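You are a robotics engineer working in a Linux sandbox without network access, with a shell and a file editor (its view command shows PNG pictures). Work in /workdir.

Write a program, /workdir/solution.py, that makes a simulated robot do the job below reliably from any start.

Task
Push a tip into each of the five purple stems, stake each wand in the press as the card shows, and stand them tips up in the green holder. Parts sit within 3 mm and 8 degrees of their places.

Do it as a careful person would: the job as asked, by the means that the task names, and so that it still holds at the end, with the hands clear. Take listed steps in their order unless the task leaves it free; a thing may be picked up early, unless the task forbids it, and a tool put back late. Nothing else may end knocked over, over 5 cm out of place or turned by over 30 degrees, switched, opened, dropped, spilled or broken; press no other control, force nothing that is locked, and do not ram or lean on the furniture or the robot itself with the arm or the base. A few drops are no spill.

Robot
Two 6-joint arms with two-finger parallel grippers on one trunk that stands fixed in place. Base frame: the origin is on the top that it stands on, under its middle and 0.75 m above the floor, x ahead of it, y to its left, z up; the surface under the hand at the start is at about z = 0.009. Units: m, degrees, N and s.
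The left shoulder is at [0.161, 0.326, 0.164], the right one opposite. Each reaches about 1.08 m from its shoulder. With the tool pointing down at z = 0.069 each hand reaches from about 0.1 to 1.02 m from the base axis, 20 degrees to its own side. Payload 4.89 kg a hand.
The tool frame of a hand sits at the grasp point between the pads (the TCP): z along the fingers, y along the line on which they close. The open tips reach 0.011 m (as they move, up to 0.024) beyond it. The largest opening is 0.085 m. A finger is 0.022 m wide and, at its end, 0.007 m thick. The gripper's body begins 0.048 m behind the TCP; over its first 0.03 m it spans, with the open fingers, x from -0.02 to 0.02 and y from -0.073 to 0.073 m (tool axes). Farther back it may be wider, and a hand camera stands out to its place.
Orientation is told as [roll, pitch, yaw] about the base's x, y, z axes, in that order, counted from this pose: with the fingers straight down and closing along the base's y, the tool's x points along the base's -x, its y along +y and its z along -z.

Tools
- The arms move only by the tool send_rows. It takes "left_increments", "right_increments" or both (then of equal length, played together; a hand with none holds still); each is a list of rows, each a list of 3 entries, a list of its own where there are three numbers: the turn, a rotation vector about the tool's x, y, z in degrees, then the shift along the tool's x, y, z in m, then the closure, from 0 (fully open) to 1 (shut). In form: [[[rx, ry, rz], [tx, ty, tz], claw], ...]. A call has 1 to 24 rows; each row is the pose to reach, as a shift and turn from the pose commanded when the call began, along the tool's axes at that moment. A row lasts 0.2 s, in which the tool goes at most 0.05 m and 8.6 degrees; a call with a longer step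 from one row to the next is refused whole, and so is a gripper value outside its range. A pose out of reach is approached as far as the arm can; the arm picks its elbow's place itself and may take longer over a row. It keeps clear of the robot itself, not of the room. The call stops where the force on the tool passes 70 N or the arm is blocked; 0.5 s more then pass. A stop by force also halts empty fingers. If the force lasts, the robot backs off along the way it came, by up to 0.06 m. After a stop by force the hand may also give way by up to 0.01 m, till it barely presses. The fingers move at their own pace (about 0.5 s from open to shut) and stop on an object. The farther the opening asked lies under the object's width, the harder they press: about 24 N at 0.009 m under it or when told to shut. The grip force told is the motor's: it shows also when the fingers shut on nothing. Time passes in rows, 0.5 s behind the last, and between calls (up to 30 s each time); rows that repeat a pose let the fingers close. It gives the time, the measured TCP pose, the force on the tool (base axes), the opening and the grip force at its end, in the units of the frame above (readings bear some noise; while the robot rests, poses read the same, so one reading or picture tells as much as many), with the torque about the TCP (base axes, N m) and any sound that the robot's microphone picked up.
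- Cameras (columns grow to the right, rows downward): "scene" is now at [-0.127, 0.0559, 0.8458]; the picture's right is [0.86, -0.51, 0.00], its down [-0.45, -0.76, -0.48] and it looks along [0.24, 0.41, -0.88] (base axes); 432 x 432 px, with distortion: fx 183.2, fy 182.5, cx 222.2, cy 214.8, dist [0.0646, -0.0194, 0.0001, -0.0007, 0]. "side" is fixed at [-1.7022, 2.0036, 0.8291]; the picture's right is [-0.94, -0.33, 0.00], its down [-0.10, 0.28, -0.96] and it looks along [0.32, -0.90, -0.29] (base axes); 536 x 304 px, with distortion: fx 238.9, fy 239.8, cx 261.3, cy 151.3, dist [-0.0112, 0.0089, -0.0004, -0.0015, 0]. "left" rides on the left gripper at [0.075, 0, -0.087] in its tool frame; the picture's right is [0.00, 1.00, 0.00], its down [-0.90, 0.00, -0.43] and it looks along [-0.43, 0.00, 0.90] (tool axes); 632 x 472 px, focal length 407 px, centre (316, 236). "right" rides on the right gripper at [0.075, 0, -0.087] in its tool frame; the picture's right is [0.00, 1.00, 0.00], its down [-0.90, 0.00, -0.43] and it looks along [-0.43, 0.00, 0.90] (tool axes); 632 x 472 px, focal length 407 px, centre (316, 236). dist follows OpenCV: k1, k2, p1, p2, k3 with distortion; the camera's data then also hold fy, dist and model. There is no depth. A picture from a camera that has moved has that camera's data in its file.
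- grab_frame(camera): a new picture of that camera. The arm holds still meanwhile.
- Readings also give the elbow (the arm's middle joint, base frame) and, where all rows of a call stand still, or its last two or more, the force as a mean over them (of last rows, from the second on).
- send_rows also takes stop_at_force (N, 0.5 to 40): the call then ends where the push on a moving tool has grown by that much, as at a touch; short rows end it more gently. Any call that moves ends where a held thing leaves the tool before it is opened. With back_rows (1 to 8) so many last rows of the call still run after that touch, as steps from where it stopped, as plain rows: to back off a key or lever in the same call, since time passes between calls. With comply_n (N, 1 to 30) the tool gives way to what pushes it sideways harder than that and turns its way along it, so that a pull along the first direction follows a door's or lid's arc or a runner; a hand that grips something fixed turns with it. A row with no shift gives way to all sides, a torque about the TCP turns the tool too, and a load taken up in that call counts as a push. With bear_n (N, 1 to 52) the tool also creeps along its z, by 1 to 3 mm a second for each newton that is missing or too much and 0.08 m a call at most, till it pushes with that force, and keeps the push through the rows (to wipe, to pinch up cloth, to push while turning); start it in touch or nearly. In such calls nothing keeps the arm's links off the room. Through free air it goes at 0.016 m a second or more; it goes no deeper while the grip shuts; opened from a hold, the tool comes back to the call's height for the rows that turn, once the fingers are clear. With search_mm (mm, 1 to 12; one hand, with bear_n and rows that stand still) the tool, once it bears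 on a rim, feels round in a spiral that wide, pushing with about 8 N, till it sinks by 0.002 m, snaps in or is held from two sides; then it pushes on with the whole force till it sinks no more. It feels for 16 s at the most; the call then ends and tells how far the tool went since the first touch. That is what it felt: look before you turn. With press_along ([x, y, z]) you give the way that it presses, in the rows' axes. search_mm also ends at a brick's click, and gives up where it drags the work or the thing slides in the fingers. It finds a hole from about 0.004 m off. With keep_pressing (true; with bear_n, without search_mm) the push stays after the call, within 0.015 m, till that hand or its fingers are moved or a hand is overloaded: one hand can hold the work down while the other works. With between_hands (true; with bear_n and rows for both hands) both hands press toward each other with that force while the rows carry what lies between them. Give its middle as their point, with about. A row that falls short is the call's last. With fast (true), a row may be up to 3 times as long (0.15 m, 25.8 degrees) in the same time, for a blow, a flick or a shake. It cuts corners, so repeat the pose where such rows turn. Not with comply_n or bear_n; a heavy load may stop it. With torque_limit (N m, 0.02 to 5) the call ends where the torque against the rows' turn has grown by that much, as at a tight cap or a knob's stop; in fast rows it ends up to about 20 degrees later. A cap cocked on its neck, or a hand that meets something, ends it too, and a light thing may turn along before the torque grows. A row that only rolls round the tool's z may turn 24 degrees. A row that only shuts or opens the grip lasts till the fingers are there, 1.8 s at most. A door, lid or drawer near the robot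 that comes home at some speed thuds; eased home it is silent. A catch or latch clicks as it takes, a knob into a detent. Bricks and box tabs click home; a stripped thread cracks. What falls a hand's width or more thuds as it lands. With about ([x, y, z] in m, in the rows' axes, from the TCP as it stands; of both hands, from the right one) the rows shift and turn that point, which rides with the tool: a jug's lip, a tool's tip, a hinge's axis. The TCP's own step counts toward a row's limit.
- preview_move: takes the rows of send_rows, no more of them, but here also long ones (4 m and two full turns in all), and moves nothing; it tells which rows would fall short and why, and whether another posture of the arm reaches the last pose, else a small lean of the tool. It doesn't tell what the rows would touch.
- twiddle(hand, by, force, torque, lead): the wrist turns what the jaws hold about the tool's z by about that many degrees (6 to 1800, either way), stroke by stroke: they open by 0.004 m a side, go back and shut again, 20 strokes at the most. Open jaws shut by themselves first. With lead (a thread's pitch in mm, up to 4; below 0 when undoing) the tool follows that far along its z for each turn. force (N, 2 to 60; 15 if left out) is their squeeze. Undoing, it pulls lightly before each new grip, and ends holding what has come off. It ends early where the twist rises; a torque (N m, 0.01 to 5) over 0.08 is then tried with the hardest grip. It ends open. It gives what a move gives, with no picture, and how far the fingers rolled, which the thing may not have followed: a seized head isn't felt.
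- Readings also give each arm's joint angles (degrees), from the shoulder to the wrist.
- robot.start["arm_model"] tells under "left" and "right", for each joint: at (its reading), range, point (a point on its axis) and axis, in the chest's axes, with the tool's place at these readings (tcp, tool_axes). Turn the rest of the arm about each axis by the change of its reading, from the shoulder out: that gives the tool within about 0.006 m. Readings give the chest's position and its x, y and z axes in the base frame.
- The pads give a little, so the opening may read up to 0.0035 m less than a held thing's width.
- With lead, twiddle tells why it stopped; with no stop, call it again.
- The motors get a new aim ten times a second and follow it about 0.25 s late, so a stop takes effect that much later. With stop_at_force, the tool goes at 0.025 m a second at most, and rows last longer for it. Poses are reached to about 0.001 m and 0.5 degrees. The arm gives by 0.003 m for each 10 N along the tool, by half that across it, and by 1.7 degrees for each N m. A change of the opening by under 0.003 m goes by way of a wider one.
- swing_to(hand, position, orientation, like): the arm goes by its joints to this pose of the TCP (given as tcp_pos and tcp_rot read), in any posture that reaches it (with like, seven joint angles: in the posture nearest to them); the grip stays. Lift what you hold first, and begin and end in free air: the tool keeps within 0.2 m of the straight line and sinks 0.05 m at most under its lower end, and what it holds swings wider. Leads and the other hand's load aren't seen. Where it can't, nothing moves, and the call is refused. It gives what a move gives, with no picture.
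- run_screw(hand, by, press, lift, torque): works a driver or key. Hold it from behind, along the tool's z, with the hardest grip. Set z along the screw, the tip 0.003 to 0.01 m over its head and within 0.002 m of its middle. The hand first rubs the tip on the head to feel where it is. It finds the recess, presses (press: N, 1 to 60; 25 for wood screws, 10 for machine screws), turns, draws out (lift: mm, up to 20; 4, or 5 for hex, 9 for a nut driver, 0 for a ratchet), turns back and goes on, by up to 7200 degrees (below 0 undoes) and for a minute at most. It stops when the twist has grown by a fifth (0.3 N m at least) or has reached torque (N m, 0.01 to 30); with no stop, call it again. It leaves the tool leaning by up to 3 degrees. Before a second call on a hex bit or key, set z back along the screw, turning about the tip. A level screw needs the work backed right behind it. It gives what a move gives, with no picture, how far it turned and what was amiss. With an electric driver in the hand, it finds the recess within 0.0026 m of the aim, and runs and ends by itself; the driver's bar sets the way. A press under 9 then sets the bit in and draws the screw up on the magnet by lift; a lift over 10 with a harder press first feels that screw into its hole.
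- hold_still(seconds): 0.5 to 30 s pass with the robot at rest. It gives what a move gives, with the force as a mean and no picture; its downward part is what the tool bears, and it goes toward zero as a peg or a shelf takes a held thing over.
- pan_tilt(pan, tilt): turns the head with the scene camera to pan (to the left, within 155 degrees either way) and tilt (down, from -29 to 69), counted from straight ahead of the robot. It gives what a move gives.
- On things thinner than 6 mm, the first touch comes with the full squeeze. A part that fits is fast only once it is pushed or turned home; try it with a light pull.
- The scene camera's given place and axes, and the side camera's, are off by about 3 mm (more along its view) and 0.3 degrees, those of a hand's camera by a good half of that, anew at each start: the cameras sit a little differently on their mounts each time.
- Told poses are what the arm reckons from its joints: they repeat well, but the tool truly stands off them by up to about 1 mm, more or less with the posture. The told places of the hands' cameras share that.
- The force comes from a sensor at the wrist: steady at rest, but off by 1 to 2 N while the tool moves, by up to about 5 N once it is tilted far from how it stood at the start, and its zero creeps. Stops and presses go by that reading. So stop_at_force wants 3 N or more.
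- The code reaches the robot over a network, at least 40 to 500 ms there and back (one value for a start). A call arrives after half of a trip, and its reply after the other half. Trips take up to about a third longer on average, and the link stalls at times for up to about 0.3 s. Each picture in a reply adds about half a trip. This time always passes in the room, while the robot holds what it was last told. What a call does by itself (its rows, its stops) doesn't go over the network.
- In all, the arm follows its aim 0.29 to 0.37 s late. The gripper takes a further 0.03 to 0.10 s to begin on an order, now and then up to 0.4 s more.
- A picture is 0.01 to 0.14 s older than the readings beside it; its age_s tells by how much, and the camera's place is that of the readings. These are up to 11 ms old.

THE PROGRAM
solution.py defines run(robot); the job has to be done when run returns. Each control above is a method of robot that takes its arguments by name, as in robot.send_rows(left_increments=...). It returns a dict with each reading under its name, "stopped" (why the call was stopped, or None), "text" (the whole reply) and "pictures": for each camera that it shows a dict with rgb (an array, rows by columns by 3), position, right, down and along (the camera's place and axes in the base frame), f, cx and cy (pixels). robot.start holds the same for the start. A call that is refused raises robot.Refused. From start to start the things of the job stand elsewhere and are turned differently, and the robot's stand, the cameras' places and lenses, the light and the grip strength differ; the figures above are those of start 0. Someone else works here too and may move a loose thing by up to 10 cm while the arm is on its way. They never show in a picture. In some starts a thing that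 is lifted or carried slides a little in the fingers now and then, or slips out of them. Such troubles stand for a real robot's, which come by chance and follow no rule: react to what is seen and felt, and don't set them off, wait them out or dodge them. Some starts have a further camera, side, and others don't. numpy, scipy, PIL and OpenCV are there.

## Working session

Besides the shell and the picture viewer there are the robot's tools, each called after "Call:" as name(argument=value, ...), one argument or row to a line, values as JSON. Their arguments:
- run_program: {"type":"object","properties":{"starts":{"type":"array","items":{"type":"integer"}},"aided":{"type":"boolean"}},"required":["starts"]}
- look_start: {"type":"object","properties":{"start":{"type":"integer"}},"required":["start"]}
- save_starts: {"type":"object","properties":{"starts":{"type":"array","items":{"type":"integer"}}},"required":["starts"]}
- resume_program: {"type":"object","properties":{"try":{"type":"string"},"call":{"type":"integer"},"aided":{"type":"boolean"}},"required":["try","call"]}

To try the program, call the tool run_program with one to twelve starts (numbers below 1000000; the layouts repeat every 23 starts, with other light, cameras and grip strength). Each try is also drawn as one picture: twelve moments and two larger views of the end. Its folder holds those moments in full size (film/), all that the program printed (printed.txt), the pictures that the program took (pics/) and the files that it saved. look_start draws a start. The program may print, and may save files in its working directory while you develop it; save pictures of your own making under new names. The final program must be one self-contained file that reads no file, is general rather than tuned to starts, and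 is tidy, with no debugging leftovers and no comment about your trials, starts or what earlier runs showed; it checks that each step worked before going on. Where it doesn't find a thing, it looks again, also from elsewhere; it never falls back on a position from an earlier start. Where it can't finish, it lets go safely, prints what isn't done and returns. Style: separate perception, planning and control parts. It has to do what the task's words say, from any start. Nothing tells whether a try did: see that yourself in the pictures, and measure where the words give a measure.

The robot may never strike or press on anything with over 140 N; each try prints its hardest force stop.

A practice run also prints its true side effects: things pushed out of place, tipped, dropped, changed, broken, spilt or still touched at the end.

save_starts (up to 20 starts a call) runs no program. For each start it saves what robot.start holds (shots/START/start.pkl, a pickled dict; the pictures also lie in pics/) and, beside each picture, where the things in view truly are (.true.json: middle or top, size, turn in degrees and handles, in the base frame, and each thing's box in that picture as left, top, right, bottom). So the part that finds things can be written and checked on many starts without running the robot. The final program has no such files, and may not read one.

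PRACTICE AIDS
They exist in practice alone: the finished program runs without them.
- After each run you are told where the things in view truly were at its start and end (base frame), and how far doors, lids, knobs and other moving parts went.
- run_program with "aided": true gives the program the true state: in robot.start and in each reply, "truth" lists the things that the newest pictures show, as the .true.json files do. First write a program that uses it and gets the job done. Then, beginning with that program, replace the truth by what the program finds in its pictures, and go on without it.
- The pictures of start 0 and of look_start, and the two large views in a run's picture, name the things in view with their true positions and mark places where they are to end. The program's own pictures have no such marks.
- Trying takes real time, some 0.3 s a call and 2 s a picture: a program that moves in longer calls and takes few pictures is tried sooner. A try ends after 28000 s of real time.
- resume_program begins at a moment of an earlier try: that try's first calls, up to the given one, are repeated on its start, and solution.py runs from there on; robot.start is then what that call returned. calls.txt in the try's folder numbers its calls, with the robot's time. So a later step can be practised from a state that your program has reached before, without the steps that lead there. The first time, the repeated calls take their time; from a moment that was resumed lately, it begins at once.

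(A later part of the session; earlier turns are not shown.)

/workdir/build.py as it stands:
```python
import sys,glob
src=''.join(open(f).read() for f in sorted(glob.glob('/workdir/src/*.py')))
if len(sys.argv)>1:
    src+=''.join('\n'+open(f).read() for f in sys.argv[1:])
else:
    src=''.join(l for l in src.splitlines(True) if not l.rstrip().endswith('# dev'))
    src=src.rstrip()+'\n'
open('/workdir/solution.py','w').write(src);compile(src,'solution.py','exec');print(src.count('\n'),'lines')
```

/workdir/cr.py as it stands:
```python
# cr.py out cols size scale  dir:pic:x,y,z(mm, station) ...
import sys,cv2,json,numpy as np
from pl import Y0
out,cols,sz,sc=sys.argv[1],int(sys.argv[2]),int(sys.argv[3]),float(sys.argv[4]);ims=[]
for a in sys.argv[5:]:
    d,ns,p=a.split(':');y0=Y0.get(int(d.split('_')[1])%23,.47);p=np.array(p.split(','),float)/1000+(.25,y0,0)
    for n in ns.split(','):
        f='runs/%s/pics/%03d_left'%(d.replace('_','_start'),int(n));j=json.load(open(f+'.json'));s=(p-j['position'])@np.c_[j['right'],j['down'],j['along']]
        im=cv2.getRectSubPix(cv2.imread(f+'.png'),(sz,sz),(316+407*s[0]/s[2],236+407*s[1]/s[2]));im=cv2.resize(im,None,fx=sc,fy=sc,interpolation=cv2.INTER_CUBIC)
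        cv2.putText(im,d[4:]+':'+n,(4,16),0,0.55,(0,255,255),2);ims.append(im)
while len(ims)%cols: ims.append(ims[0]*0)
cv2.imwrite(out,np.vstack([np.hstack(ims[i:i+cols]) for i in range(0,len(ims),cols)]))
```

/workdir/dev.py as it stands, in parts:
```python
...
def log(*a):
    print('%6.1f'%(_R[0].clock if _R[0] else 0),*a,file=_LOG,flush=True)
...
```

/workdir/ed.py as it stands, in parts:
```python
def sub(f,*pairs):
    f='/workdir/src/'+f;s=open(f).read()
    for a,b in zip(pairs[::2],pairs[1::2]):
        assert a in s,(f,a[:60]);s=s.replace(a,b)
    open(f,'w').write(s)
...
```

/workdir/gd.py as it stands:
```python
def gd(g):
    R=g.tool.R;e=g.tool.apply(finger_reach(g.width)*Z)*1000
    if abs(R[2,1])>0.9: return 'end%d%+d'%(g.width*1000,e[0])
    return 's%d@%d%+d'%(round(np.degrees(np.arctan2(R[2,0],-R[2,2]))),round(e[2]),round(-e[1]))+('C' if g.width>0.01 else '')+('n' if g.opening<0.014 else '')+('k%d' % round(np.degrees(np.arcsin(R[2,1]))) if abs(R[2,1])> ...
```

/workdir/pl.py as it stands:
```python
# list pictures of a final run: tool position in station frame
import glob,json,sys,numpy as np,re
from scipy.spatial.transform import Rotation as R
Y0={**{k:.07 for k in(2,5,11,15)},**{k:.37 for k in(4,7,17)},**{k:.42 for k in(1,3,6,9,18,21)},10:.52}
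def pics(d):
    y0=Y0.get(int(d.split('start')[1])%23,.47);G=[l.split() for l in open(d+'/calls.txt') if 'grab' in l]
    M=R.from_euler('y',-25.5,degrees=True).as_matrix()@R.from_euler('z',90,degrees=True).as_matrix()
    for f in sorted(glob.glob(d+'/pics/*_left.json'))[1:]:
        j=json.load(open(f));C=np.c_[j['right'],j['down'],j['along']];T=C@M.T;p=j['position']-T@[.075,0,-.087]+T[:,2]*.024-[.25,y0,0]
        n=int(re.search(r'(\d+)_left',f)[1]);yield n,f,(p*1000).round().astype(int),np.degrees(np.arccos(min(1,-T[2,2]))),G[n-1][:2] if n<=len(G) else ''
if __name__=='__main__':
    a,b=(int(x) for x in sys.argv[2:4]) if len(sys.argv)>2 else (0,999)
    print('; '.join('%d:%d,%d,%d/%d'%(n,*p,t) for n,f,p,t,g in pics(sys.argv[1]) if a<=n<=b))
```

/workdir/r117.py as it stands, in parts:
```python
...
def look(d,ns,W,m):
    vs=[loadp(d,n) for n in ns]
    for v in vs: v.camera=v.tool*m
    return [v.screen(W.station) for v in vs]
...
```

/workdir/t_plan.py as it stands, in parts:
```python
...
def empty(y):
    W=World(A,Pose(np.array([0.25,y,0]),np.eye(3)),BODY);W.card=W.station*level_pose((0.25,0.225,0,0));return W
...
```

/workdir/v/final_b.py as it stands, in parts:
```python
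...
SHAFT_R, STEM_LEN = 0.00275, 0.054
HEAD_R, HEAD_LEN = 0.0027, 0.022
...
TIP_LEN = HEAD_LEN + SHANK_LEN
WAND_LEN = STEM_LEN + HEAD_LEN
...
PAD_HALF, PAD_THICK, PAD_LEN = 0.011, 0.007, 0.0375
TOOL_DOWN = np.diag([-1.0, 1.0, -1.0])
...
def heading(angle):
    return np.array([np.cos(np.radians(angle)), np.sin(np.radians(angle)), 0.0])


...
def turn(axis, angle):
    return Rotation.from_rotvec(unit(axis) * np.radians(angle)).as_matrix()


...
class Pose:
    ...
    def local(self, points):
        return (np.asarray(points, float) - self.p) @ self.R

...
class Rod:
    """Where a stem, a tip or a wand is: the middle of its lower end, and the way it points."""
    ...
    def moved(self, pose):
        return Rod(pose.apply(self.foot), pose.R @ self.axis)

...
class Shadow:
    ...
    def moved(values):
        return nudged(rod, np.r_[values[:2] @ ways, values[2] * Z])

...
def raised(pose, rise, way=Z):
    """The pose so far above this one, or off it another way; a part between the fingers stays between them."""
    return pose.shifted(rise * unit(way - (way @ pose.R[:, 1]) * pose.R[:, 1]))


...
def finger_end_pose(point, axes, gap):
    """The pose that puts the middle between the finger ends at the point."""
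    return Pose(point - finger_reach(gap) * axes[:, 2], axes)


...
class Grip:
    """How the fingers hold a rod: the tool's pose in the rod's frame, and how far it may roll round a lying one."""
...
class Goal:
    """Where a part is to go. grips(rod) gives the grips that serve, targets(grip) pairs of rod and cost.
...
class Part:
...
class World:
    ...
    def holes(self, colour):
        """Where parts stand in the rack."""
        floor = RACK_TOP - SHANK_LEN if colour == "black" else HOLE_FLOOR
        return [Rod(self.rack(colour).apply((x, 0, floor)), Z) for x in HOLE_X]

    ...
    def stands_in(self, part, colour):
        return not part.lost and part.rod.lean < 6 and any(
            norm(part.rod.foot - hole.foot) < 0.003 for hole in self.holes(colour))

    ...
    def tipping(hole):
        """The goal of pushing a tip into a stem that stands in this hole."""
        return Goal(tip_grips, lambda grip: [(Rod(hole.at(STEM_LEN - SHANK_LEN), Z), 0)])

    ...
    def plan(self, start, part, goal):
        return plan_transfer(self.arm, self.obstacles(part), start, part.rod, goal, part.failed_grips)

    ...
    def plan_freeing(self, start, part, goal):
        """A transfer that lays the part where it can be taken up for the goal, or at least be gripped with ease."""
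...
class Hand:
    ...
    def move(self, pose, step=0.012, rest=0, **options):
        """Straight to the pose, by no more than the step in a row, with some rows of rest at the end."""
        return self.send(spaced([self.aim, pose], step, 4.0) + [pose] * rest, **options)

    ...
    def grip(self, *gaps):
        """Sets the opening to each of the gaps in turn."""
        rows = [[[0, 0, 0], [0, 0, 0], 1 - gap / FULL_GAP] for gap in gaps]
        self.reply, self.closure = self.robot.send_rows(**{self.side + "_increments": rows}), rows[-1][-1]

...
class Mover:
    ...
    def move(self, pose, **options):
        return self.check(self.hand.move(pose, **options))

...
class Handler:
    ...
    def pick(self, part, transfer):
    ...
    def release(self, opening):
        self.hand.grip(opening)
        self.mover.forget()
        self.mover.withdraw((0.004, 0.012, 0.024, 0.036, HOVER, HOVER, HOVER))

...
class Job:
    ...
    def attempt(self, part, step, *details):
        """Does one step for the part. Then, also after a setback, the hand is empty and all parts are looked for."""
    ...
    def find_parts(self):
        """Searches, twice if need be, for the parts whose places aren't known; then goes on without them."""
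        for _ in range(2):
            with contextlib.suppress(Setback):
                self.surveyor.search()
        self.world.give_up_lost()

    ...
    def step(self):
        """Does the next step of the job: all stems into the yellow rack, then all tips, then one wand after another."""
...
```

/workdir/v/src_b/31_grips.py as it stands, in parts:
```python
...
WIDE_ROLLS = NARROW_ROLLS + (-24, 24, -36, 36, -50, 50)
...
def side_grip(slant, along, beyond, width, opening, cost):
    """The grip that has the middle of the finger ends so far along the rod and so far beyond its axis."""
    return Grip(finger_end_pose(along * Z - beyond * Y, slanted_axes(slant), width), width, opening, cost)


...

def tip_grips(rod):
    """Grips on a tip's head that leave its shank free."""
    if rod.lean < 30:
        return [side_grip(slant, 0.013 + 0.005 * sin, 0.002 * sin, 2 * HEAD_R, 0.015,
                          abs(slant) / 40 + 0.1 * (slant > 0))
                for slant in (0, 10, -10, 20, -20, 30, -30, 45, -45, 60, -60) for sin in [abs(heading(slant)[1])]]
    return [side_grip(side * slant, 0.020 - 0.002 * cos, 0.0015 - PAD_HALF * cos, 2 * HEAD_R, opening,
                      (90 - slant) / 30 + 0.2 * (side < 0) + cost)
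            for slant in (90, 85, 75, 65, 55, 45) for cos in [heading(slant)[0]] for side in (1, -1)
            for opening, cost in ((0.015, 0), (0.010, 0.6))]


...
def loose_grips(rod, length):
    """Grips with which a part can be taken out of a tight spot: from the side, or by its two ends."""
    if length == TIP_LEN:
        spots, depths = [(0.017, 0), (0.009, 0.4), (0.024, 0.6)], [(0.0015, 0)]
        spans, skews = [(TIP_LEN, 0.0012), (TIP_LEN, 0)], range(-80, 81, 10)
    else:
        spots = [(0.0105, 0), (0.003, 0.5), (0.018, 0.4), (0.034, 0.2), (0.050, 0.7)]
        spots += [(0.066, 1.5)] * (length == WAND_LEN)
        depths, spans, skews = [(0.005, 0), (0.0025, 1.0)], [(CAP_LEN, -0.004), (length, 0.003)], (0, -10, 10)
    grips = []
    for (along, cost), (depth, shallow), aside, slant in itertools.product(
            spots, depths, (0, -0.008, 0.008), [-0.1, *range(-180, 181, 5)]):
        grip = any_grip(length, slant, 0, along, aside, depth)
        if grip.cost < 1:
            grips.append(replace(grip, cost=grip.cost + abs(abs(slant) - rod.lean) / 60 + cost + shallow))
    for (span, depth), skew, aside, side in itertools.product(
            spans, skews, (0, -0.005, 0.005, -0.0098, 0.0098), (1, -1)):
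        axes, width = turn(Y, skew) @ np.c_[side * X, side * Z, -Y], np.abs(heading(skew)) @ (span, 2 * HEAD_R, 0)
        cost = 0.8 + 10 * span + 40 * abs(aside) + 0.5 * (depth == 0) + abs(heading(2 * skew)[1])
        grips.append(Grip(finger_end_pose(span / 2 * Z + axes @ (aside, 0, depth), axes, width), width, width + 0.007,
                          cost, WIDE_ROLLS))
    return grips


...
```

```bash
cd /workdir && python3 - <<'E'
from ed import *
sub('31_grips.py','''def tip_grips(rod):''','''def corner_grip(slant, along, opening, cost):
    """The grip on a lying tip that has the pads as deep round this spot as their lower corners allow."""
    cos, sin = heading(abs(slant))[:2]
    middle = along + np.sign(cos) * (min(0.0026 * sin / abs(cos) - 0.0025, 0.016) - PAD_HALF * sin)
    return side_grip(slant, middle, 0.0015 - PAD_HALF * abs(cos), 2 * HEAD_R, opening, cost)


def tip_grips(rod):''',
'''    return [side_grip(side * slant, 0.020 - 0.002 * cos, 0.0015 - PAD_HALF * cos, 2 * HEAD_R, opening,
                      (90 - slant) / 30 + 0.2 * (side < 0) + cost)
            for slant in (90, 85, 75, 65, 55, 45) for cos in [heading(slant)[0]] for side in (1, -1)
            for opening, cost in ((0.015, 0), (0.010, 0.6))]
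''','''    return [corner_grip(side * slant, 0.015, opening, (90 - slant) / 30 + 0.2 * (side < 0) + cost)
            for slant in (90, 85, 75, 65, 55, 45) for side in (1, -1) for opening, cost in ((0.015, 0), (0.010, 0.6))]
''',
'''        spans, skews = [(TIP_LEN, 0.0012), (TIP_LEN, 0)], range(-80, 81, 10)
''','''        spans, skews = [(TIP_LEN, 0.0012), (TIP_LEN, 0)], range(-80, 81, 10)
        asides = [(0, 0), (0.005, 0.2), (0.0075, 0.4), (0.0087, 0.9), (0.0098, 2.0)]
        grips = [replace(corner_grip(side * slant, along, 0.0105, abs(slant - rod.lean) / 60 + cost), rolls=WIDE_ROLLS)
                 for slant in range(30, 151, 10) for side in (1, -1) for along, cost in ((0.015, 0.5), (0.010, 1.0),
                                                                                         (0.021, 1.0))]
''',
'''(0, -10, 10)
    grips = []
''','''(0, -10, 10)
        asides, grips = [(0, 0), (0.005, 0.2), (0.0098, 0.392)], []
''',
'''    for (span, depth), skew, aside, side in itertools.product(
            spans, skews, (0, -0.005, 0.005, -0.0098, 0.0098), (1, -1)):
''','''    asides += [(-aside, cost) for aside, cost in asides[1:]]
    for (span, depth), skew, (aside, cost), side in itertools.product(spans, skews, asides, (1, -1)):
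''',
'''        cost = 0.8 + 10 * span + 40 * abs(aside) + 0.5''','''        cost += 0.8 + 10 * span + 0.5''')
sub('31_grips.py','(0.0098, 0.392)','(0.0098, 0.4)')
E
(timeout 200 python3 x.py 0,1,2,5,6,7 & timeout 200 python3 x.py 3,4 ; wait); (timeout 250 python3 tw.py 0 20 > o1.txt & timeout 250 python3 tw.py 20 40 > o2.txt; wait); cat o1.txt o2.txt
```

```text
0 (161.1, 306.1) [end27-7 end[-7.5  0.  14. ] w28.0 o35.0 tilt0 low3.5 -> [200. 285.   4.]] aside end27-7 c3.5  2s, PUSH s85@20+1 c1.6  0s,
1 (198.3, 298.2) PUSH s75@12-1 c1.7  0s,
2 (195.5, 299.2) PUSH s75@12-1 c1.8  0s,
3 (140.4, 167.2) [s130@23-6n end[ 0.   5.6 22.8] w5.4 o10.5 tilt40 low1.3 -> [-122.   67.    4.]] aside s130@23-6n c3.8  3s, PUSH s90@20+1 c2.0  0s,
5 (-37.6, 307.1) [end28-7 end[-7.4 -1.2 15.3] w28.5 o35.5 tilt0 low2.3 -> [-122.  287.    4.]] aside end28-7 c3.6  2s, PUSH s90@20+1 c1.4  0s,
6 (-34.3, 307.5) [end28-7 end[-7.  -1.2 16.6] w28.2 o35.2 tilt0 low2.3 -> [-122.  287.    4.]] aside end28-7 c3.6  2s, PUSH s90@20+1 c1.4  0s,
4 (133.4, 165.4) [s140@22-7n end[-0.   6.9 22.4] w5.4 o10.5 tilt50 low1.4 -> [-153.   67.    4.]] aside s140@22-7n c4.1  4s, PUSH s90@20+1 c2.1  0s,
7 (-28.7, 308.8) [s-90@18+1Ck60 end[-6.5 -1.2 17.8] w26.9 o33.9 tilt0 low2.3 -> [-122.  287.    4.]] aside s-90@18+1Ck60 c4.0  2s, PUSH s90@20+1 c1.4  0s,
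0 0.47 [ 83 271  23] -66 aside s-80@22+0n c3.6  8s, PUSH s90@20+1 c1.5  1s,
1 0.42 [ 19 309   3] 175 aside end28-7 c4.7  2s, PUSH s90@20+1 c1.6  1s,
2 0.47 [ 31 364  23] 68 PUSH s-55@7-5 c2.6  0s,
3 0.47 [ 65 311   3] 172 aside end28-7 c3.9  2s, PUSH s90@20+1 c1.4  1s,
4 0.47 [-57 322   3] -71 aside s100@14+0n c2.5  3s, PUSH s90@20+1 c1.4  0s,
5 0.47 [ 52 323   3] 147 aside s-90@14+0Ck60 c3.7  2s, PUSH s90@20+1 c1.4  0s,
6 0.42 [  7 316   3] -117 aside s90@8+0Ck30 c4.1  2s, PUSH s90@20+1 c1.5  1s,
7 0.52 [ 37 303  23] -136 aside s90@1+2n c1.8  27s, PUSH s90@20+1 c1.3  1s,
8 0.47 [ 56 312   3] 158 aside end28-7 c4.0  3s, PUSH s90@20+1 c1.3  1s,
9 0.42 [-21 421   3] -6 PUSH s55@7-5 c2.5  0s,
10 0.47 [ 21 320   3] -62 aside s90@10+0Ck-30 c4.1  3s, PUSH s90@20+1 c1.4  1s,
11 0.07 [-34 298  23] 25 DE 3s, fish 14s, aside s120@23-4n c3.1  4s, PUSH s90@20+1 c2.0  1s,
12 0.47 [-14 360  23] 1 PUSH s55@7-5 c2.5  1s,
13 0.52 [-42 341  23] 103 PUSH s-65@8-3 c1.8  1s,
14 0.37 [116 372  23] -86 PUSH s55@7-5 c2.4  0s,
15 0.52 [ -4 363  23] -79 aside s100@14+0n c2.4  8s, PUSH s90@20+1 c1.4  1s,
16 0.42 [163 342  23] 142 PUSH s55@7-5 c2.3  1s,
17 0.47 [-10 322   3] -140 aside s90@14+0Ck50 c4.2  2s, PUSH s90@20+1 c2.1  1s,
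18 0.52 [ 36 359  23] -128 aside s100@14+0n c2.4  4s, PUSH s90@20+1 c1.4  1s,
19 0.47 [117 371  23] -86 PUSH s55@7-5 c2.5  0s,
20 0.52 [124 359  23] -130 aside s100@14+0n c2.4  4s, PUSH s90@20+1 c1.4  0s,
21 0.42 [-16 351  23] 71 PUSH s-55@7-5 c2.6  0s,
22 0.47 [ 32 354  23] 78 PUSH s-55@7-5 c2.6  0s,
23 0.07 [ 32 352  23] 149 aside s-110@21-2n c2.9  3s, PUSH s90@20+1 c1.5  1s,
24 0.42 [ 51 312   3] -45 aside s90@8+0Ck-40 c4.9  2s, PUSH s90@20+1 c1.5  0s,
25 0.42 [ 35 357  23] -3 PUSH s55@7-5 c3.4  0s,
26 0.52 [ 37 355  23] -178 aside s100@14+0n c2.3  3s, PUSH s90@20+1 c1.4  1s,
27 0.07 [ 48 313   3] 4 DE 3s, DE 14s, (wands away) aside end27+7 c4.8  3s, PUSH s90@20+1 c2.0  1s,
28 0.47 [-18 359  23] -45 aside s-100@14+0n c2.4  5s, PUSH s90@20+1 c1.4  1s,
29 0.52 [ 41 232   3] -133 DE 4s, fish 21s, PUSH s90@20+1 c1.9  1s,
30 0.07 [ 70 413   3] 118 PUSH s55@7-5 c2.8  0s,
31 0.42 [ 72 330   3] 18 aside end28-4 c3.9  3s, PUSH s90@20+1 c1.5  1s,
32 0.52 [ 10 247   3] -12 aside end28+4 c4.3  2s, PUSH s90@20+1 c2.0  1s,
33 0.52 [-24 362  23] -88 aside s100@14+0n c2.4  7s, PUSH s90@20+1 c1.4  1s,
34 0.07 [102 313   3] -43 aside s-90@9+0Ck50 c4.5  2s, PUSH s90@20+1 c1.2  1s,
35 0.07 [179 320   3] 163 aside s100@14+0n c2.5  4s, PUSH s90@20+1 c1.2  0s,
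36 0.42 [ 73 326   3] -167 aside end28+4 c3.8  3s, PUSH s90@20+1 c1.5  1s,
37 0.37 [118 341  23] -7 PUSH s55@7-5 c3.2  1s,
38 0.37 [ 90 357  23] -59 aside s100@14+0n c2.4  5s, PUSH s90@20+1 c1.5  0s,
39 0.52 [107 350  23] -74 aside s100@14+0n c2.4  7s, PUSH s90@20+1 c1.4  1s,
```

```bash
cd /workdir && cat > e5.py <<'E'
def _work(self):
    import collections
    self.find_parts();W=self.world;H=self.handler;M=self.mover
    while any(not W.stands_in(p,'yellow') for p in W.stems): self.step()
    def endg(a,d,skew=0):
        out=[]
        for side in (1,-1):
            axes,width=turn(Y,skew)@np.c_[side*X,side*Z,-Y],np.abs(heading(skew))@(TIP_LEN,2*HEAD_R,0)
            out.append(Grip(finger_end_pose(TIP_LEN/2*Z+axes@(a,0,d),axes,width),width,width+0.007,0,WIDE_ROLLS))
        return out
    V={'c%d/%d'%(s,a):[replace(corner_grip(k*s,a/1e3,0.0105,0),rolls=WIDE_ROLLS) for k in (1,-1)] for s,a in ((130,15),(150,15),(30,15),(120,21),(130,10),(50,21),(110,15))}
    V['e7.5/0']=endg(0.0075,0);V['e7.5/1.2']=endg(0.0075,0.0012)
    N=collections.Counter()
    def cycle(tip,t):
        H.pick(tip,t);M.move(raised(self.hand.aim,0.01),rest=2);M.look()
        M.move(raised(t.pick,0.008));M.move(raised(t.pick,0.0005),step=0.003,stop_at_force=4);log('CYCLE OK');H.release(t.grip.opening)
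    for k in range(5):
        bare=[p for p in W.stems if p.length==STEM_LEN];tips=[p for p in W.tips if W.stands_in(p,'black')]
        if not tips: break
        tip=tips[0]
        t=W.plan_freeing(self.hand.aim,tip,Goal(lambda r:[corner_grip(s,0.015,0.015,0) for s in (55,-55)],W.tipping(bare[0].rod).targets))
        if not t: log('NO LAY');continue
        self.attempt(tip,H.lay_aside,t)
        for c in range(2):
            if tip not in W.tips: break
            for name in sorted(V,key=lambda n:N[n]):
                t=W.plan(self.hand.aim,tip,Goal(lambda r:V[name]))
                if t: N[name]+=1;log('CYCLE',name);self.attempt(tip,cycle,t);break
        if tip not in W.tips: continue
        tip.failed_grips.clear()
        for s,stem in itertools.product(sorted((45,55,65,75),key=lambda n:N[n]),bare):
            t=W.plan(self.hand.aim,tip,Goal(lambda r:[corner_grip(s*k,0.015,0.015,0) for k in (1,-1)],W.tipping(stem.rod).targets))
            if t: N[s]+=1;log('INSERT',s);self.attempt(tip,H.push_tip,stem,t);break
Job.work=_work
E
python3 build.py dev.py e5.py
```

```text
2472 lines
```

Call:
run_program(
  starts=[115,120],
  aided=true,
)

```text
start 115: the program ran to its end; ended at 188 s after 85 calls; force stops 0; side effects: none; picture: runs/053_start115/film.png
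truly, at the start (base frame, m): purple stem middle [0.373, 0.891, 0.027], turned -157.0 degrees; purple stem middle [0.33, 0.879, 0.027], turned -133.0 degrees; purple stem middle [0.206, 0.727, 0.027], turned 147.0 degrees; purple stem middle [0.131, 0.817, 0.009], turned 93.0 degrees; purple stem middle [0.343, 0.783, 0.027], turned -85.0 degrees; doe foot tip middle [0.226, 0.825, 0.028], turned 90.0 degrees; doe foot tip middle [0.268, 0.825, 0.028], turned 90.0 degrees; doe foot tip middle [0.31, 0.825, 0.028], turned 90.0 degrees; doe foot tip middle [0.352, 0.825, 0.028], turned 90.0 degrees; doe foot tip middle [0.394, 0.825, 0.028], turned 90.0 degrees; batch press air lever middle [0.486, 0.27, 0.044], turned to 0.0 degrees (shut 90.0, open 0.0)
truly, at the end (base frame, m): purple stem middle [0.31, 0.755, 0.038], turned -157.0 degrees; purple stem middle [0.352, 0.755, 0.038], turned -148.0 degrees; purple stem middle [0.268, 0.755, 0.038], turned 131.0 degrees; purple stem middle [0.394, 0.755, 0.038], turned -84.0 degrees; doe foot tip middle [0.31, 0.825, 0.028], turned 90.0 degrees; doe foot tip middle [0.352, 0.825, 0.028], turned 90.0 degrees; doe foot tip middle [0.394, 0.825, 0.028], turned 90.0 degrees; staking card middle [0.591, 0.681, 0.12], turned -86.0 degrees; sample set leaflet middle [0.249, 0.659, -0.207], turned -90.0 degrees; light switch rocker middle [0.686, 0.764, 0.443], turned to 7.0 degrees (shut -7.0, open 7.0); second light switch rocker middle [0.686, 0.736, 0.443], turned to 7.0 degrees (shut -7.0, open 7.0)
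truly, parts that move: batch press air lever turns from 90 (shut) to 0 (open) degrees: 0 at the start, 0 to 0 on the way, 0 at the end; light switch rocker turns from -7 (shut) to 7 (open) degrees: 7 at the start, 7 to 7 on the way, 7 at the end; second light switch rocker turns from -7 (shut) to 7 (open) degrees: 7 at the start, 7 to 7 on the way, 7 at the end
Not done: of five stems, 5 lack a tip, 5 aren't staked and 5 don't stand in the green holder.

start 120: the program ran to its end; ended at 268 s after 112 calls; force stops 0; side effects: none; picture: runs/053_start120/film.png
truly, at the start (base frame, m): purple stem middle [0.443, 0.454, 0.027], turned 11.0 degrees; purple stem middle [0.225, 0.316, 0.027], turned 94.0 degrees; purple stem middle [0.484, 0.321, 0.027], turned -90.0 degrees; purple stem middle [0.331, 0.258, 0.027], turned -59.0 degrees; purple stem middle [0.444, 0.32, 0.027], turned 72.0 degrees; batch press trigger middle [0.213, 0.073, 0.035], slid to -0.0 (shut 0.0, open 0.003); batch press air lever middle [0.486, -0.13, 0.044], turned to 0.0 degrees (shut 90.0, open 0.0); staking card middle [0.594, 0.295, 0.12], turned -90.0 degrees; second light switch rocker middle [0.686, 0.337, 0.443], turned to 7.0 degrees (shut -7.0, open 7.0); light switch rocker middle [0.686, 0.364, 0.443], turned to 7.0 degrees (shut -7.0, open 7.0)
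truly, at the end (base frame, m): purple stem middle [0.226, 0.355, 0.038], turned 25.0 degrees; purple stem middle [0.31, 0.355, 0.038], turned 109.0 degrees; purple stem middle [0.352, 0.355, 0.038], turned -75.0 degrees; purple stem middle [0.268, 0.355, 0.038], turned -91.0 degrees; purple stem middle [0.394, 0.355, 0.038], turned 70.0 degrees; doe foot tip middle [0.226, 0.425, 0.028], turned 90.0 degrees; doe foot tip middle [0.268, 0.425, 0.028], turned 90.0 degrees; doe foot tip middle [0.31, 0.425, 0.028], turned 90.0 degrees; doe foot tip middle [0.352, 0.425, 0.028], turned 90.0 degrees; doe foot tip middle [0.394, 0.425, 0.028], turned 90.0 degrees; batch press trigger middle [0.213, 0.073, 0.035], slid to -0.0 (shut 0.0, open 0.003); staking card middle [0.594, 0.295, 0.12], turned -90.0 degrees; sample set leaflet middle [0.249, 0.258, -0.207], turned -90.0 degrees
truly, parts that move: batch press trigger slides from 0 (shut) to 3 (open) mm: -0 at the start, -0 to -0 on the way, -0 at the end; batch press air lever turns from 90 (shut) to 0 (open) degrees: 0 at the start, 0 to 0 on the way, 0 at the end; second light switch rocker turns from -7 (shut) to 7 (open) degrees: 7 at the start, 7 to 7 on the way, 7 at the end; light switch rocker turns from -7 (shut) to 7 (open) degrees: 7 at the start, 7 to 7 on the way, 7 at the end; right staking pin slides from 0 (shut) to 6 (open) mm: -0 at the start, -0 to -0 on the way, -0 at the end
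Not done: of five stems, 5 lack a tip, 5 aren't staked and 5 don't stand in the green holder.
```

```bash
cd /workdir; tail -4 runs/053_start115/log.txt; python3 - <<'E'
s=open('e5.py').read()
s=s.replace("""        t=W.plan_freeing(self.hand.aim,tip,Goal(lambda r:[corner_grip(s,0.015,0.015,0) for s in (55,-55)],W.tipping(bare[0].rod).targets))
""","""        t=laydown(W,self.hand.aim,tip,bare)
""")
s='''def laydown(W,aim,tip,bare):
    spots=[Rod(np.array([x,y,0.0037]),heading(a)).moved(W.station) for x,y in ((-0.12,0.33),(-0.12,0.22),(-0.12,0.12),(0.06,0.41)) for a in (180,90,0,270)]
    return W.plan(aim,tip,Goal(lambda r:[corner_grip(s,0.017,0.015,0) for s in (45,-45)],lambda g:[(s,0.05*k) for k,s in enumerate(spots)]))
'''+s
open('e5.py','w').write(s)
from t_plan import *
exec(s)
for y in (0.47,0.07):
    W=empty(y);W.stems=[Part(h,STEM_LEN) for h in W.holes('yellow')];W.tips=[Part(h,TIP_LEN) for h in W.holes('black')];cur=Pose(np.array([0.35,0.6,0.3]),TOOL_DOWN)
    for k in range(5):
        tip=W.tips[0];bare=[p for p in W.stems if p.length==STEM_LEN]
        t0=time.time();t=laydown(W,cur,tip,bare);print(y,t and (gd(t.grip),W.station.local(t.target.foot),t.target.axis),round(time.time()-t0),end=' ')
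        tip.rod=Rod(t.target.foot-0.0008*Z,t.target.axis)
        r=[(s,W.stems.index(stem)) for s,stem in itertools.product((45,55,65,75),bare) if W.plan(cur,tip,Goal(lambda r:[corner_grip(s*k,0.015,0.015,0) for k in (1,-1)],W.tipping(stem.rod).targets))]
        print(sorted({a for a,b in r}));W.tips.remove(tip);bare[0].length=WAND_LEN
E
ls runs/053_start115/*.pkl runs/053_start120/*.pkl | sort | awk -F/ '{a[$2]=$3} END{for(k in a)print k,a[k]}'
```

```text
 188.0 NO LAY
 188.0 NO LAY
 188.0 NO LAY
 188.0 PRINT Not done: of five stems, 5 lack a tip, 5 aren't staked and 5 don't stand in the green holder.
0.47 None 0 053_start120 v112.pkl
053_start115 v085.pkl
Traceback (most recent call last):
  File "<stdin>", line 17, in <module>
AttributeError: 'NoneType' object has no attribute 'target'
```

```bash
cd /workdir && python3 - <<'E'
s=open('e5.py').read()
s=s.replace("corner_grip(s,0.017,0.015,0) for s in (45,-45)","corner_grip(s,0.020,0.015,0) for s in (30,-30)")
open('e5.py','w').write(s)
from t_plan import *
exec(s)
for y in (0.47,0.07):
    W=empty(y);W.stems=[Part(h,STEM_LEN) for h in W.holes('yellow')];W.tips=[Part(h,TIP_LEN) for h in W.holes('black')];cur=Pose(np.array([0.35,0.6,0.3]),TOOL_DOWN)
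    for k in range(5):
        tip=W.tips[0];bare=[p for p in W.stems if p.length==STEM_LEN]
        t0=time.time();t=laydown(W,cur,tip,bare);print(y,t and (gd(t.grip),W.station.local(t.target.foot),t.target.axis),round(time.time()-t0),end=' ')
        tip.rod=Rod(t.target.foot-0.0008*Z,t.target.axis)
        r=[(s,W.stems.index(stem)) for s,stem in itertools.product((45,55,65,75),bare) if W.plan(cur,tip,Goal(lambda r:[corner_grip(s*k,0.015,0.015,0) for k in (1,-1)],W.tipping(stem.rod).targets))]
        print(sorted({a for a,b in r}));W.tips.remove(tip);bare[0].length=WAND_LEN
E
python3 build.py dev.py e5.py
```

```text
0.47 ('s-30@14-8', array([-0.12  ,  0.33  ,  0.0037]), array([-1.,  0.,  0.])) 1 [45, 55, 65, 75]
0.47 ('s-30@14-8', array([-0.12  ,  0.33  ,  0.0037]), array([-1.,  0.,  0.])) 0 [45, 55, 65, 75]
0.47 ('s-30@14-8', array([-0.12  ,  0.33  ,  0.0037]), array([-1.,  0.,  0.])) 1 [45, 55, 65, 75]
0.47 ('s-30@14-8', array([-0.12  ,  0.33  ,  0.0037]), array([-1.,  0.,  0.])) 1 [45, 55, 65, 75]
0.47 ('s-30@14-8', array([-0.12  ,  0.33  ,  0.0037]), array([-1.,  0.,  0.])) 0 [45, 55, 65, 75]
0.07 ('s-30@14-8', array([0.06  , 0.41  , 0.0037]), array([0., 1., 0.])) 0 [45, 55, 65, 75]
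0.07 ('s-30@14-8', array([0.06  , 0.41  , 0.0037]), array([0., 1., 0.])) 0 [45, 55, 65, 75]
0.07 ('s-30@14-8', array([0.06  , 0.41  , 0.0037]), array([0., 1., 0.])) 0 [45, 55, 65, 75]
0.07 ('s-30@14-8', array([0.06  , 0.41  , 0.0037]), array([0., 1., 0.])) 0 [45, 55, 65, 75]
0.07 ('s-30@14-8', array([0.06  , 0.41  , 0.0037]), array([0., 1., 0.])) 0 [45, 55, 65, 75]
2475 lines
```

```bash
cd /workdir && echo "Hand.pinch=lambda self,w,o: self.nip()" >> e5.py && python3 build.py dev.py e5.py
```

```text
2476 lines
```

Call:
run_program(
  starts=[115,118],
  aided=true,
)

```text
start 115: the program ran to its end; ended at 1691 s after 672 calls; force stops 0; side effects: none; picture: runs/054_start115/film.png
truly, at the start (base frame, m): purple stem middle [0.373, 0.891, 0.027], turned -157.0 degrees; purple stem middle [0.33, 0.879, 0.027], turned -133.0 degrees; purple stem middle [0.206, 0.727, 0.027], turned 147.0 degrees; purple stem middle [0.131, 0.817, 0.009], turned 93.0 degrees; purple stem middle [0.343, 0.783, 0.027], turned -85.0 degrees; doe foot tip middle [0.226, 0.825, 0.028], turned 90.0 degrees; doe foot tip middle [0.268, 0.825, 0.028], turned 90.0 degrees; doe foot tip middle [0.31, 0.825, 0.028], turned 90.0 degrees; doe foot tip middle [0.352, 0.825, 0.028], turned 90.0 degrees; doe foot tip middle [0.394, 0.825, 0.028], turned 90.0 degrees; batch press air lever middle [0.486, 0.27, 0.044], turned to 0.0 degrees (shut 90.0, open 0.0)
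truly, at the end (base frame, m): purple stem middle [0.226, 0.755, 0.038], turned 145.0 degrees; doe foot tip middle [0.118, 0.805, 0.003], turned -97.0 degrees; doe foot tip middle [0.133, 0.814, 0.003], turned -164.0 degrees; doe foot tip middle [0.127, 0.813, 0.004], turned -153.0 degrees; sample set leaflet middle [0.249, 0.659, -0.207], turned -90.0 degrees; staking card middle [0.591, 0.681, 0.12], turned -86.0 degrees
truly, parts that move: batch press air lever turns from 90 (shut) to 0 (open) degrees: 0 at the start, 0 to 0 on the way, 0 at the end; light switch rocker turns from -7 (shut) to 7 (open) degrees: 7 at the start, 7 to 7 on the way, 7 at the end; second light switch rocker turns from -7 (shut) to 7 (open) degrees: 7 at the start, 7 to 7 on the way, 7 at the end; batch press trigger slides from 0 (shut) to 3 (open) mm: -0 at the start, -0 to -0 on the way, -0 at the end; left staking pin slides from 0 (shut) to 6 (open) mm: -0 at the start, -0 to -0 on the way, -0 at the end; right staking pin slides from 0 (shut) to 6 (open) mm: -0 at the start, -0 to -0 on the way, -0 at the end
Setback: the part slipped out of the fingers.
Setback: the fingers didn't get the part.
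Setback: the tip didn't snap home.
Setback: the fingers didn't get the part.
Setback: the fingers didn't get the part.
Not done: of five stems, 4 lack a tip, 5 aren't staked and 5 don't stand in the green holder.

start 118: the program ran to its end; ended at 735 s after 327 calls; force stops 0; side effects: none; picture: runs/054_start118/film.png
truly, at the start (base frame, m): purple stem middle [0.442, 0.735, 0.027], turned 20.0 degrees; purple stem middle [0.369, 0.833, 0.027], turned -158.0 degrees; doe foot tip middle [0.268, 0.775, 0.028], turned 90.0 degrees; doe foot tip middle [0.31, 0.775, 0.028], turned 90.0 degrees; doe foot tip middle [0.352, 0.775, 0.028], turned 90.0 degrees; doe foot tip middle [0.394, 0.775, 0.028], turned 90.0 degrees; left staking pin middle [0.25, 0.489, 0.046], slid to -0.0 (shut 0.0, open 0.006); batch press air lever middle [0.486, 0.22, 0.044], turned to 0.0 degrees (shut 90.0, open 0.0); right staking pin middle [0.25, 0.356, 0.046], slid to -0.0 (shut 0.0, open 0.006); staking card middle [0.579, 0.635, 0.12], turned -93.0 degrees; second light switch rocker middle [0.686, 0.687, 0.443], turned to 7.0 degrees (shut -7.0, open 7.0); light switch rocker middle [0.686, 0.714, 0.443], turned to 7.0 degrees (shut -7.0, open 7.0)
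truly, at the end (base frame, m): purple stem middle [0.352, 0.705, 0.038], turned 119.0 degrees; purple stem middle [0.226, 0.705, 0.038], turned 49.0 degrees; purple stem middle [0.31, 0.705, 0.038], turned -91.0 degrees; purple stem middle [0.268, 0.706, 0.038], turned -142.0 degrees; doe foot tip middle [0.268, 0.705, 0.073], turned 104.0 degrees; doe foot tip middle [0.31, 0.775, 0.028], turned 90.0 degrees; staking card middle [0.579, 0.635, 0.12], turned -93.0 degrees; sample set leaflet middle [0.249, 0.608, -0.207], turned -90.0 degrees
truly, parts that move: left staking pin slides from 0 (shut) to 6 (open) mm: -0 at the start, -0 to -0 on the way, -0 at the end; batch press air lever turns from 90 (shut) to 0 (open) degrees: 0 at the start, 0 to 0 on the way, 0 at the end; right staking pin slides from 0 (shut) to 6 (open) mm: -0 at the start, -0 to -0 on the way, -0 at the end; second light switch rocker turns from -7 (shut) to 7 (open) degrees: 7 at the start, 7 to 7 on the way, 7 at the end; light switch rocker turns from -7 (shut) to 7 (open) degrees: 7 at the start, 7 to 7 on the way, 7 at the end
Setback: the fingers didn't get the part.
Setback: the fingers didn't get the part.
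Setback: the fingers didn't get the part.
Setback: the part slipped out of the fingers.
Setback: the fingers didn't get the part.
Not done: of five stems, 3 lack a tip, 5 aren't staked and 5 don't stand in the green holder.
```

```bash
cd /workdir; for s in 115 118; do echo == $s; awk '/s-?30@14/{on=1} on' runs/054_start$s/log.txt | grep -E "CYCLE|INSERT| pick |gap|PRINT|home|harder|TRUE|met|down" | cut -c1-120 | sed 's/^ *[0-9.]* *//' | tr '\n' '|' | sed 's/|CYCLE \([ce]\)/\nCYCLE \1/g; s/|INSERT/\nINSERT/g; s/  */ /g; s/view [0-9]* TRUE//g'; echo; done
```

```text
== 115
pick [-0.024 0.355 0.014] [0. 0. 1.] s-30@14-8 -> [-0.12 0.33 0.004] 1.29|gap 0.0051 [ 0.35 -0.37 0.22] 8.1|PRINT Setback: the part slipped out of the fingers.
CYCLE c130/15|pick [-0.209 0.395 0.003] [0.78 0.62 0. ] s130@23-6n -> None 0.96|met [ 0.1 0.3 -1.2] [2.1 1.6 1.4]|PRINT Setback: the fingers didn't get the part.
CYCLE c150/15|pick [-0.211 0.399 0.003] [0.83 0.55 0. ] s150@21-8n -> None 2.37|met [-0.5 0.2 -1.2] [2.9 2.1 1.7]|gap 0.0057 [-0.57 0.06 -0.54] 38.2| held off [ 0.5 -0.4 3.3] tilt 92/90 SLIDE|CYCLE OK
INSERT 45|pick [-0.213 0.402 0.003] [0.86 0.52 0. ] s45@7-6 -> [0.102 0.285 0.059] 1.13|met [-0.2 0.5 -2.2] [-0.8 -1. 2. ]|gap 0.0051 [-0.21 0.35 -1.35] 9.3| held off [-3.9 -0.5 -1.2] tilt 2/0 SLIDE| held off [-3.6 -0.7 -1.1] tilt 2/0 SLIDE|down False [-0.44 -0.3 -0.48] [2. 1.2 1.1]|home [-0.49 -0.86 -5.92] [ 2.2 1. -0.2] |harder 0.0 [ 0.33 0.24 -0.52] [2.5 0.6 0.8] |PRINT Setback: the tip didn't snap home.|pick [0.018 0.355 0.014] [0. 0. 1.] s-30@14-8 -> [-0.12 0.33 0.004] 1.31|PRINT Setback: the fingers didn't get the part.
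CYCLE c30/15|pick [0.023 0.352 0.023] [-1. 0.08 0. ] s-30@9-8n -> None 0.98|met [ 0.1 -0.1 -1.3] [2.4 1.2 1.5]|gap 0.0057 [ 0.28 -0.12 -0.54] 11.6| held off [ 0.4 -0.7 -0.6] tilt 90/90|CYCLE OK
CYCLE c120/21|pick [0.023 0.352 0.023] [-1. 0.07 0. ] s120@29-4n -> None 0.96|met [-0.2 -0. -1.7] [-0.3 -0.4 1. ]|gap 0.0051 [ 0.3 0.07 -0.85] 9.9| held off [ 2.4 -0.7 0.4] tilt 91/90 SLIDE|CYCLE OK
INSERT 55|pick [0.026 0.355 0.023] [-1. 0.04 0. ] s55@7-5 -> [0.102 0.286 0.059] 1.14|met [ 0.1 0.3 -1.5] [1.8 0.6 1.5]|gap 0.0051 [-0.02 0.05 -0.41] 38.1| held off [-0.7 0.2 0.7] tilt 1/0| held off [-0.7 -0.1 0.3] tilt 1/0|down False [-0.41 0.4 0.32] [ 1.1 -1.4 2.8]|home [-0.11 0.59 -1.36] [ 1.6 -0.8 3.9] heard: snap|pick [0.06 0.355 0.014] [0. 0. 1.] s-30@14-8 -> [-0.12 0.33 0.004] 1.36|gap 0.0048 [-0.08 0.15 -0.88] 5.7
CYCLE c130/10|pick [-0.121 0.332 0.003] [-1. 0.01 0. ] s-130@18-6n -> None 0.99|met [-0.4 0.4 -2.2] [ 0.2 -0.4 1.4]|gap 0.0057 [-0.32 0.08 -1.38] 38.3| held off [ 0.5 -0.1 0.1] tilt 90/90|CYCLE OK
CYCLE c50/21|pick [-0.121 0.332 0.003] [-1. 0.01 0. ] s-50@13-6n -> None 0.91|met [-0. 0.4 -1.5] [2.1 0.7 1.6]|gap 0.0057 [-0.01 0.41 -1.18] 11.3| held off [ 1. -0.6 -0.2] tilt 90/90|CYCLE OK
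INSERT 65|pick [-0.12 0.333 0.003] [-1. 0. 0.] s65@8-3 -> [0.144 0.285 0.059] 1.26|met [ 0.3 0.3 -1.6] [ 2.3 -0.4 1.1]|PRINT Setback: the fingers didn't get the part.|pick [0.102 0.355 0.014] [0. 0. 1.] s-30@14-8 -> [-0.12 0.33 0.004] 1.35|gap 0.0048 [-0.26 0.11 0.22] 38.1
CYCLE e7.5/0|pick [-0.115 0.329 0.003] [-0.21 0.98 0. ] end27+7 -> None 0.28|gap 0.0279 [ 0.2 0.09 -3.3 ] 17.0| held off [ 0.5 -0.2 -0.7] tilt 90/90|CYCLE OK
CYCLE e7.5/1.2|pick [-0.115 0.328 0.003] [-0.26 0.97 0. ] end27-7 -> None 0.51|met [ 0.4 -0.1 -2.6] [ 0.7 -0.3 1.3]|gap 0.0279 [ 0.49 -0.07 -1.6 ] 16.4| held off [ 1. -0.4 -0.5] tilt 90/90|CYCLE OK|pick [0.144 0.355 0.014] [0. 0. 1.] s-30@14-8 -> [-0.12 0.33 0.004] 1.4|gap 0.0057 [ 0.03 -0.23 0.32] 38.2
CYCLE e7.5/0|pick [-0.12 0.331 0.003] [-0.26 0.97 0. ] end27-7 -> None 0.93|met [-0.3 -0.4 -1.6] [2.4 1.1 1.3]|gap 0.0279 [-0.24 -0.29 -0.34] 20.0| held off [-0.3 -1.1 1.2] tilt 96/90|CYCLE OK
CYCLE e7.5/1.2|pick [-0.119 0.331 0.003] [-0.27 0.96 0. ] end27+7 -> None 0.89|gap 0.0279 [ 0.58 0.1 -1.46] 16.1| held off [ 0. -0.8 0.8] tilt 96/90|CYCLE OK|PRINT Not done: of five stems, 4 lack a tip, 5 aren't staked and 5 don't stand in the green holder.|
== 118
pick [-0.024 0.355 0.014] [0. 0. 1.] s-30@14-8 -> [-0.12 0.33 0.004] 1.34|PRINT Setback: the fingers didn't get the part.|pick [-0.024 0.355 0.014] [0. 0. 1.] s-30@14-8 -> [-0.12 0.33 0.004] 1.35|PRINT Setback: the fingers didn't get the part.|pick [-0.024 0.355 0.014] [0. 0. 1.] s-30@14-8 -> [-0.12 0.33 0.004] 1.3|gap 0.0052 [-0.06 -0.08 0.43] 5.6
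CYCLE c130/15|pick [-0.12 0.331 0.003] [-1. 0.01 0. ] s130@23-6n -> None 0.81|met [-0. -0.1 -1.5] [-0.8 1.2 1.2]|gap 0.0056 [-0.13 -0.28 -0.78] 29.8| held off [-0.3 -0.2 0.3] tilt 90/90|CYCLE OK
CYCLE c30/15|pick [-0.12 0.331 0.003] [-1. -0. 0.] s-30@9-8n -> None 0.78|met [ 0.3 0.3 -1.4] [ 1.6 -1.4 0.6]|gap 0.0052 [ 0.46 0.18 -0.74] 7.3| held off [-0.4 -0.1 1.4] tilt 90/90|CYCLE OK
INSERT 45|pick [-0.12 0.333 0.003] [-1. -0.03 0. ] s-45@7-6 -> [0.144 0.285 0.059] 0.98|met [ 0.1 -0.4 -1.6] [ 2. -1.5 0.5]|gap 0.0056 [ 0.09 -0.43 -0.55] 6.7| held off [ 1.7 -2.2 -0.9] tilt 1/0 SLIDE|down True [-0.04 -0.05 2.43] [ 0.3 2. -0.3]|down False [0.33 0.39 0.77] [-0.2 1.9 2.6]|home [ 1.25 0.65 -2.13] [0.2 1.4 7.2] heard: snap|pick [0.018 0.355 0.014] [0. 0. 1.] s-30@14-8 -> [-0.12 0.33 0.004] 1.33|PRINT Setback: the fingers didn't get the part.|pick [0.018 0.355 0.014] [0. 0. 1.] s-30@14-8 -> [-0.12 0.33 0.004] 1.3|gap 0.0056 [ 0.24 -0. 0.13] 3.5|PRINT Setback: the part slipped out of the fingers.
CYCLE c120/21|pick [-0.108 0.351 0.003] [-0.95 0.31 0. ] s120@29-4n -> None 0.84|met [-0.1 0.2 -1.5] [-0.1 0.6 0.9]|gap 0.0052 [ 0.12 0.04 -0.45] 7.3| held off [ 1.6 -0.6 -0.4] tilt 90/90|CYCLE OK
CYCLE c130/10|pick [-0.108 0.352 0.003] [-0.95 0.31 0. ] s130@18-6n -> None 0.91|met [ 0.3 -0.1 -1.3] [-0.2 0.7 1.3]|PRINT Setback: the fingers didn't get the part.
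INSERT 55|pick [-0.107 0.353 0.003] [-0.95 0.32 0. ] s-55@7-5 -> [0.018 0.285 0.059] 0.97|met [ 0.1 -0. -1.5] [ 1.2 -1.7 0.3]|gap 0.0052 [ 0.09 -0.33 -0.61] 4.8| held off [-0.5 -0.2 -0.8] tilt 3/0|down False [0.38 0.13 0.23] [-1. 2. 2.9]|home [ 0.14 0.25 -3.75] [-1.1 1.5 4.5] heard: snap|PRINT Not done: of five stems, 3 lack a tip, 5 aren't staked and 5 don't stand in the green holder.|
```

```bash
cd /workdir; python3 pl.py runs/052_start113; python3 pl.py runs/052_start119
```

```text
8:55,-261,107/0; 12:22,304,180/0; 14:28,320,90/16; 17:25,349,162/0; 21:65,305,153/0; 24:45,274,153/0; 28:21,237,81/0; 36:-23,284,70/0; 42:-23,284,93/0; 45:199,382,81/0; 53:18,284,70/0; 108:197,343,118/10; 110:228,327,112/4; 113:163,351,112/4; 115:-27,346,118/10; 118:4,331,113/4; 120:-60,354,112/4; 124:218,229,81/0; 130:18,284,70/0; 136:19,283,93/0; 138:19,406,81/0; 145:60,284,70/0; 151:60,284,93/0; 153:-58,311,81/0; 160:102,284,70/0; 165:103,283,93/0; 167:200,350,81/0; 174:144,284,70/0; 179:145,283,93/0; 189:-23,284,98/0; 208:18,284,98/0; 228:61,284,98/0; 244:103,284,98/0; 260:145,284,97/0; 273:146,277,76/69; 281:-31,13,91/21; 283:-32,14,60/21; 295:-30,13,84/22; 297:-30,13,86/29; 304:-27,-286,54/60; 321:-28,-285,78/60; 325:103,277,76/70; 332:-32,14,91/22; 334:-32,14,59/21; 346:-29,14,84/21; 348:-30,12,86/30; 355:15,-287,54/60; 364:15,-286,76/60; 367:61,277,76/70; 374:-32,13,90/22; 377:-32,14,60/22; 388:-29,13,84/21; 390:-30,13,86/29; 398:57,-287,54/60; 403:57,-287,77/60; 406:19,277,75/69; 413:-32,14,90/22; 415:-32,14,60/22; 427:-30,14,84/21; 429:-34,13,90/35; 436:101,-286,52/55; 453:102,-286,75/55; 457:-23,277,75/70; 464:-33,14,91/21; 466:-32,14,60/21; 477:-30,14,84/21; 479:-37,16,90/44; 487:144,-285,51/45; 504:143,-285,73/45; 509:94,-228,151/9; 511:26,-226,151/9
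6:51,-267,108/0; 10:18,299,180/0; 12:25,316,91/16; 15:21,343,162/0; 19:61,299,153/0; 22:41,269,152/0; 26:-84,222,81/15; 34:-25,285,70/15; 40:-25,285,93/15; 43:126,383,81/0; 51:17,285,70/0; 57:18,286,93/0; 60:2,414,81/0; 67:59,285,70/0; 77:60,286,93/0; 80:-36,387,81/0; 87:102,285,70/0; 93:102,285,94/0; 95:-1,326,81/0; 103:144,285,70/0; 108:144,285,94/0; 119:-24,286,97/0; 138:17,286,98/0; 155:59,286,98/0; 172:102,285,97/0; 189:144,285,98/0; 201:146,279,76/70; 209:-33,15,91/22; 211:-33,15,60/22; 226:-31,15,83/22; 228:-32,14,87/29; 236:-28,-285,53/59; 241:-28,-285,77/60; 245:102,279,76/70; 252:-33,15,90/22; 254:-33,15,60/21; 268:-31,16,84/21; 270:-32,14,86/29; 278:14,-286,53/60; 292:13,-286,77/60; 295:62,280,77/70; 303:-33,15,91/21; 312:-103,265,115/0; 314:-118,300,112/4; 316:-124,249,117/5; 319:-133,299,55/45; 327:142,287,70/45; 336:141,287,92/45; 340:145,278,76/70; 348:-33,16,91/21; 350:-33,15,60/21; 363:-30,15,84/22; 365:-32,14,86/30; 372:56,-286,54/60; 377:55,-285,77/60; 381:15,279,77/70; 388:-33,15,91/21; 390:-33,15,59/21; 404:-31,15,84/21; 406:-36,13,89/34; 414:101,-285,52/54; 424:101,-282,75/55; 427:-26,280,76/70; 434:-33,15,91/21; 436:-33,15,59/21; 449:-30,15,84/21; 451:-37,13,90/39; 458:143,-286,52/49; 463:143,-284,74/49; 467:93,-226,151/9; 469:25,-225,152/9
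```

```bash
cd /workdir && python3 cr.py m.png 4 200 1.8 052_113:45:199,382,30 052_113:53:18,285,30 052_113:36:-24,285,30 052_113:130:18,285,30 052_113:304:-24,-285,30 052_113:436:102,-285,30 052_112:39:-24,285,30 052_119:414:102,-285,30; sed -n 36,95p runs/052_start113/calls.txt | awk '{printf "%.1f%s ", $2-t, ($4=="grab_frame"?"G":""); t=$2}'
```

```text
82.7 1.3 2.0 5.0 0.1G 2.0 1.8 1.9 1.9 1.9 1.9 1.9 1.9 1.5 2.0 1.7 1.9 1.9 1.9 1.8 1.9 1.9 1.9 1.9 1.6 1.9 1.9 1.9 1.5 1.9 1.9 1.7 1.9 1.9 1.8 1.9 1.6 1.9 1.6 1.9 1.6 6.2 0.8 4.1 1.1 2.1 4.8 1.5 0.1G 3.9 0.1G 5.6 0.1G 7.0 0.1G 3.8 0.1G 5.7 0.1G 4.0 
```

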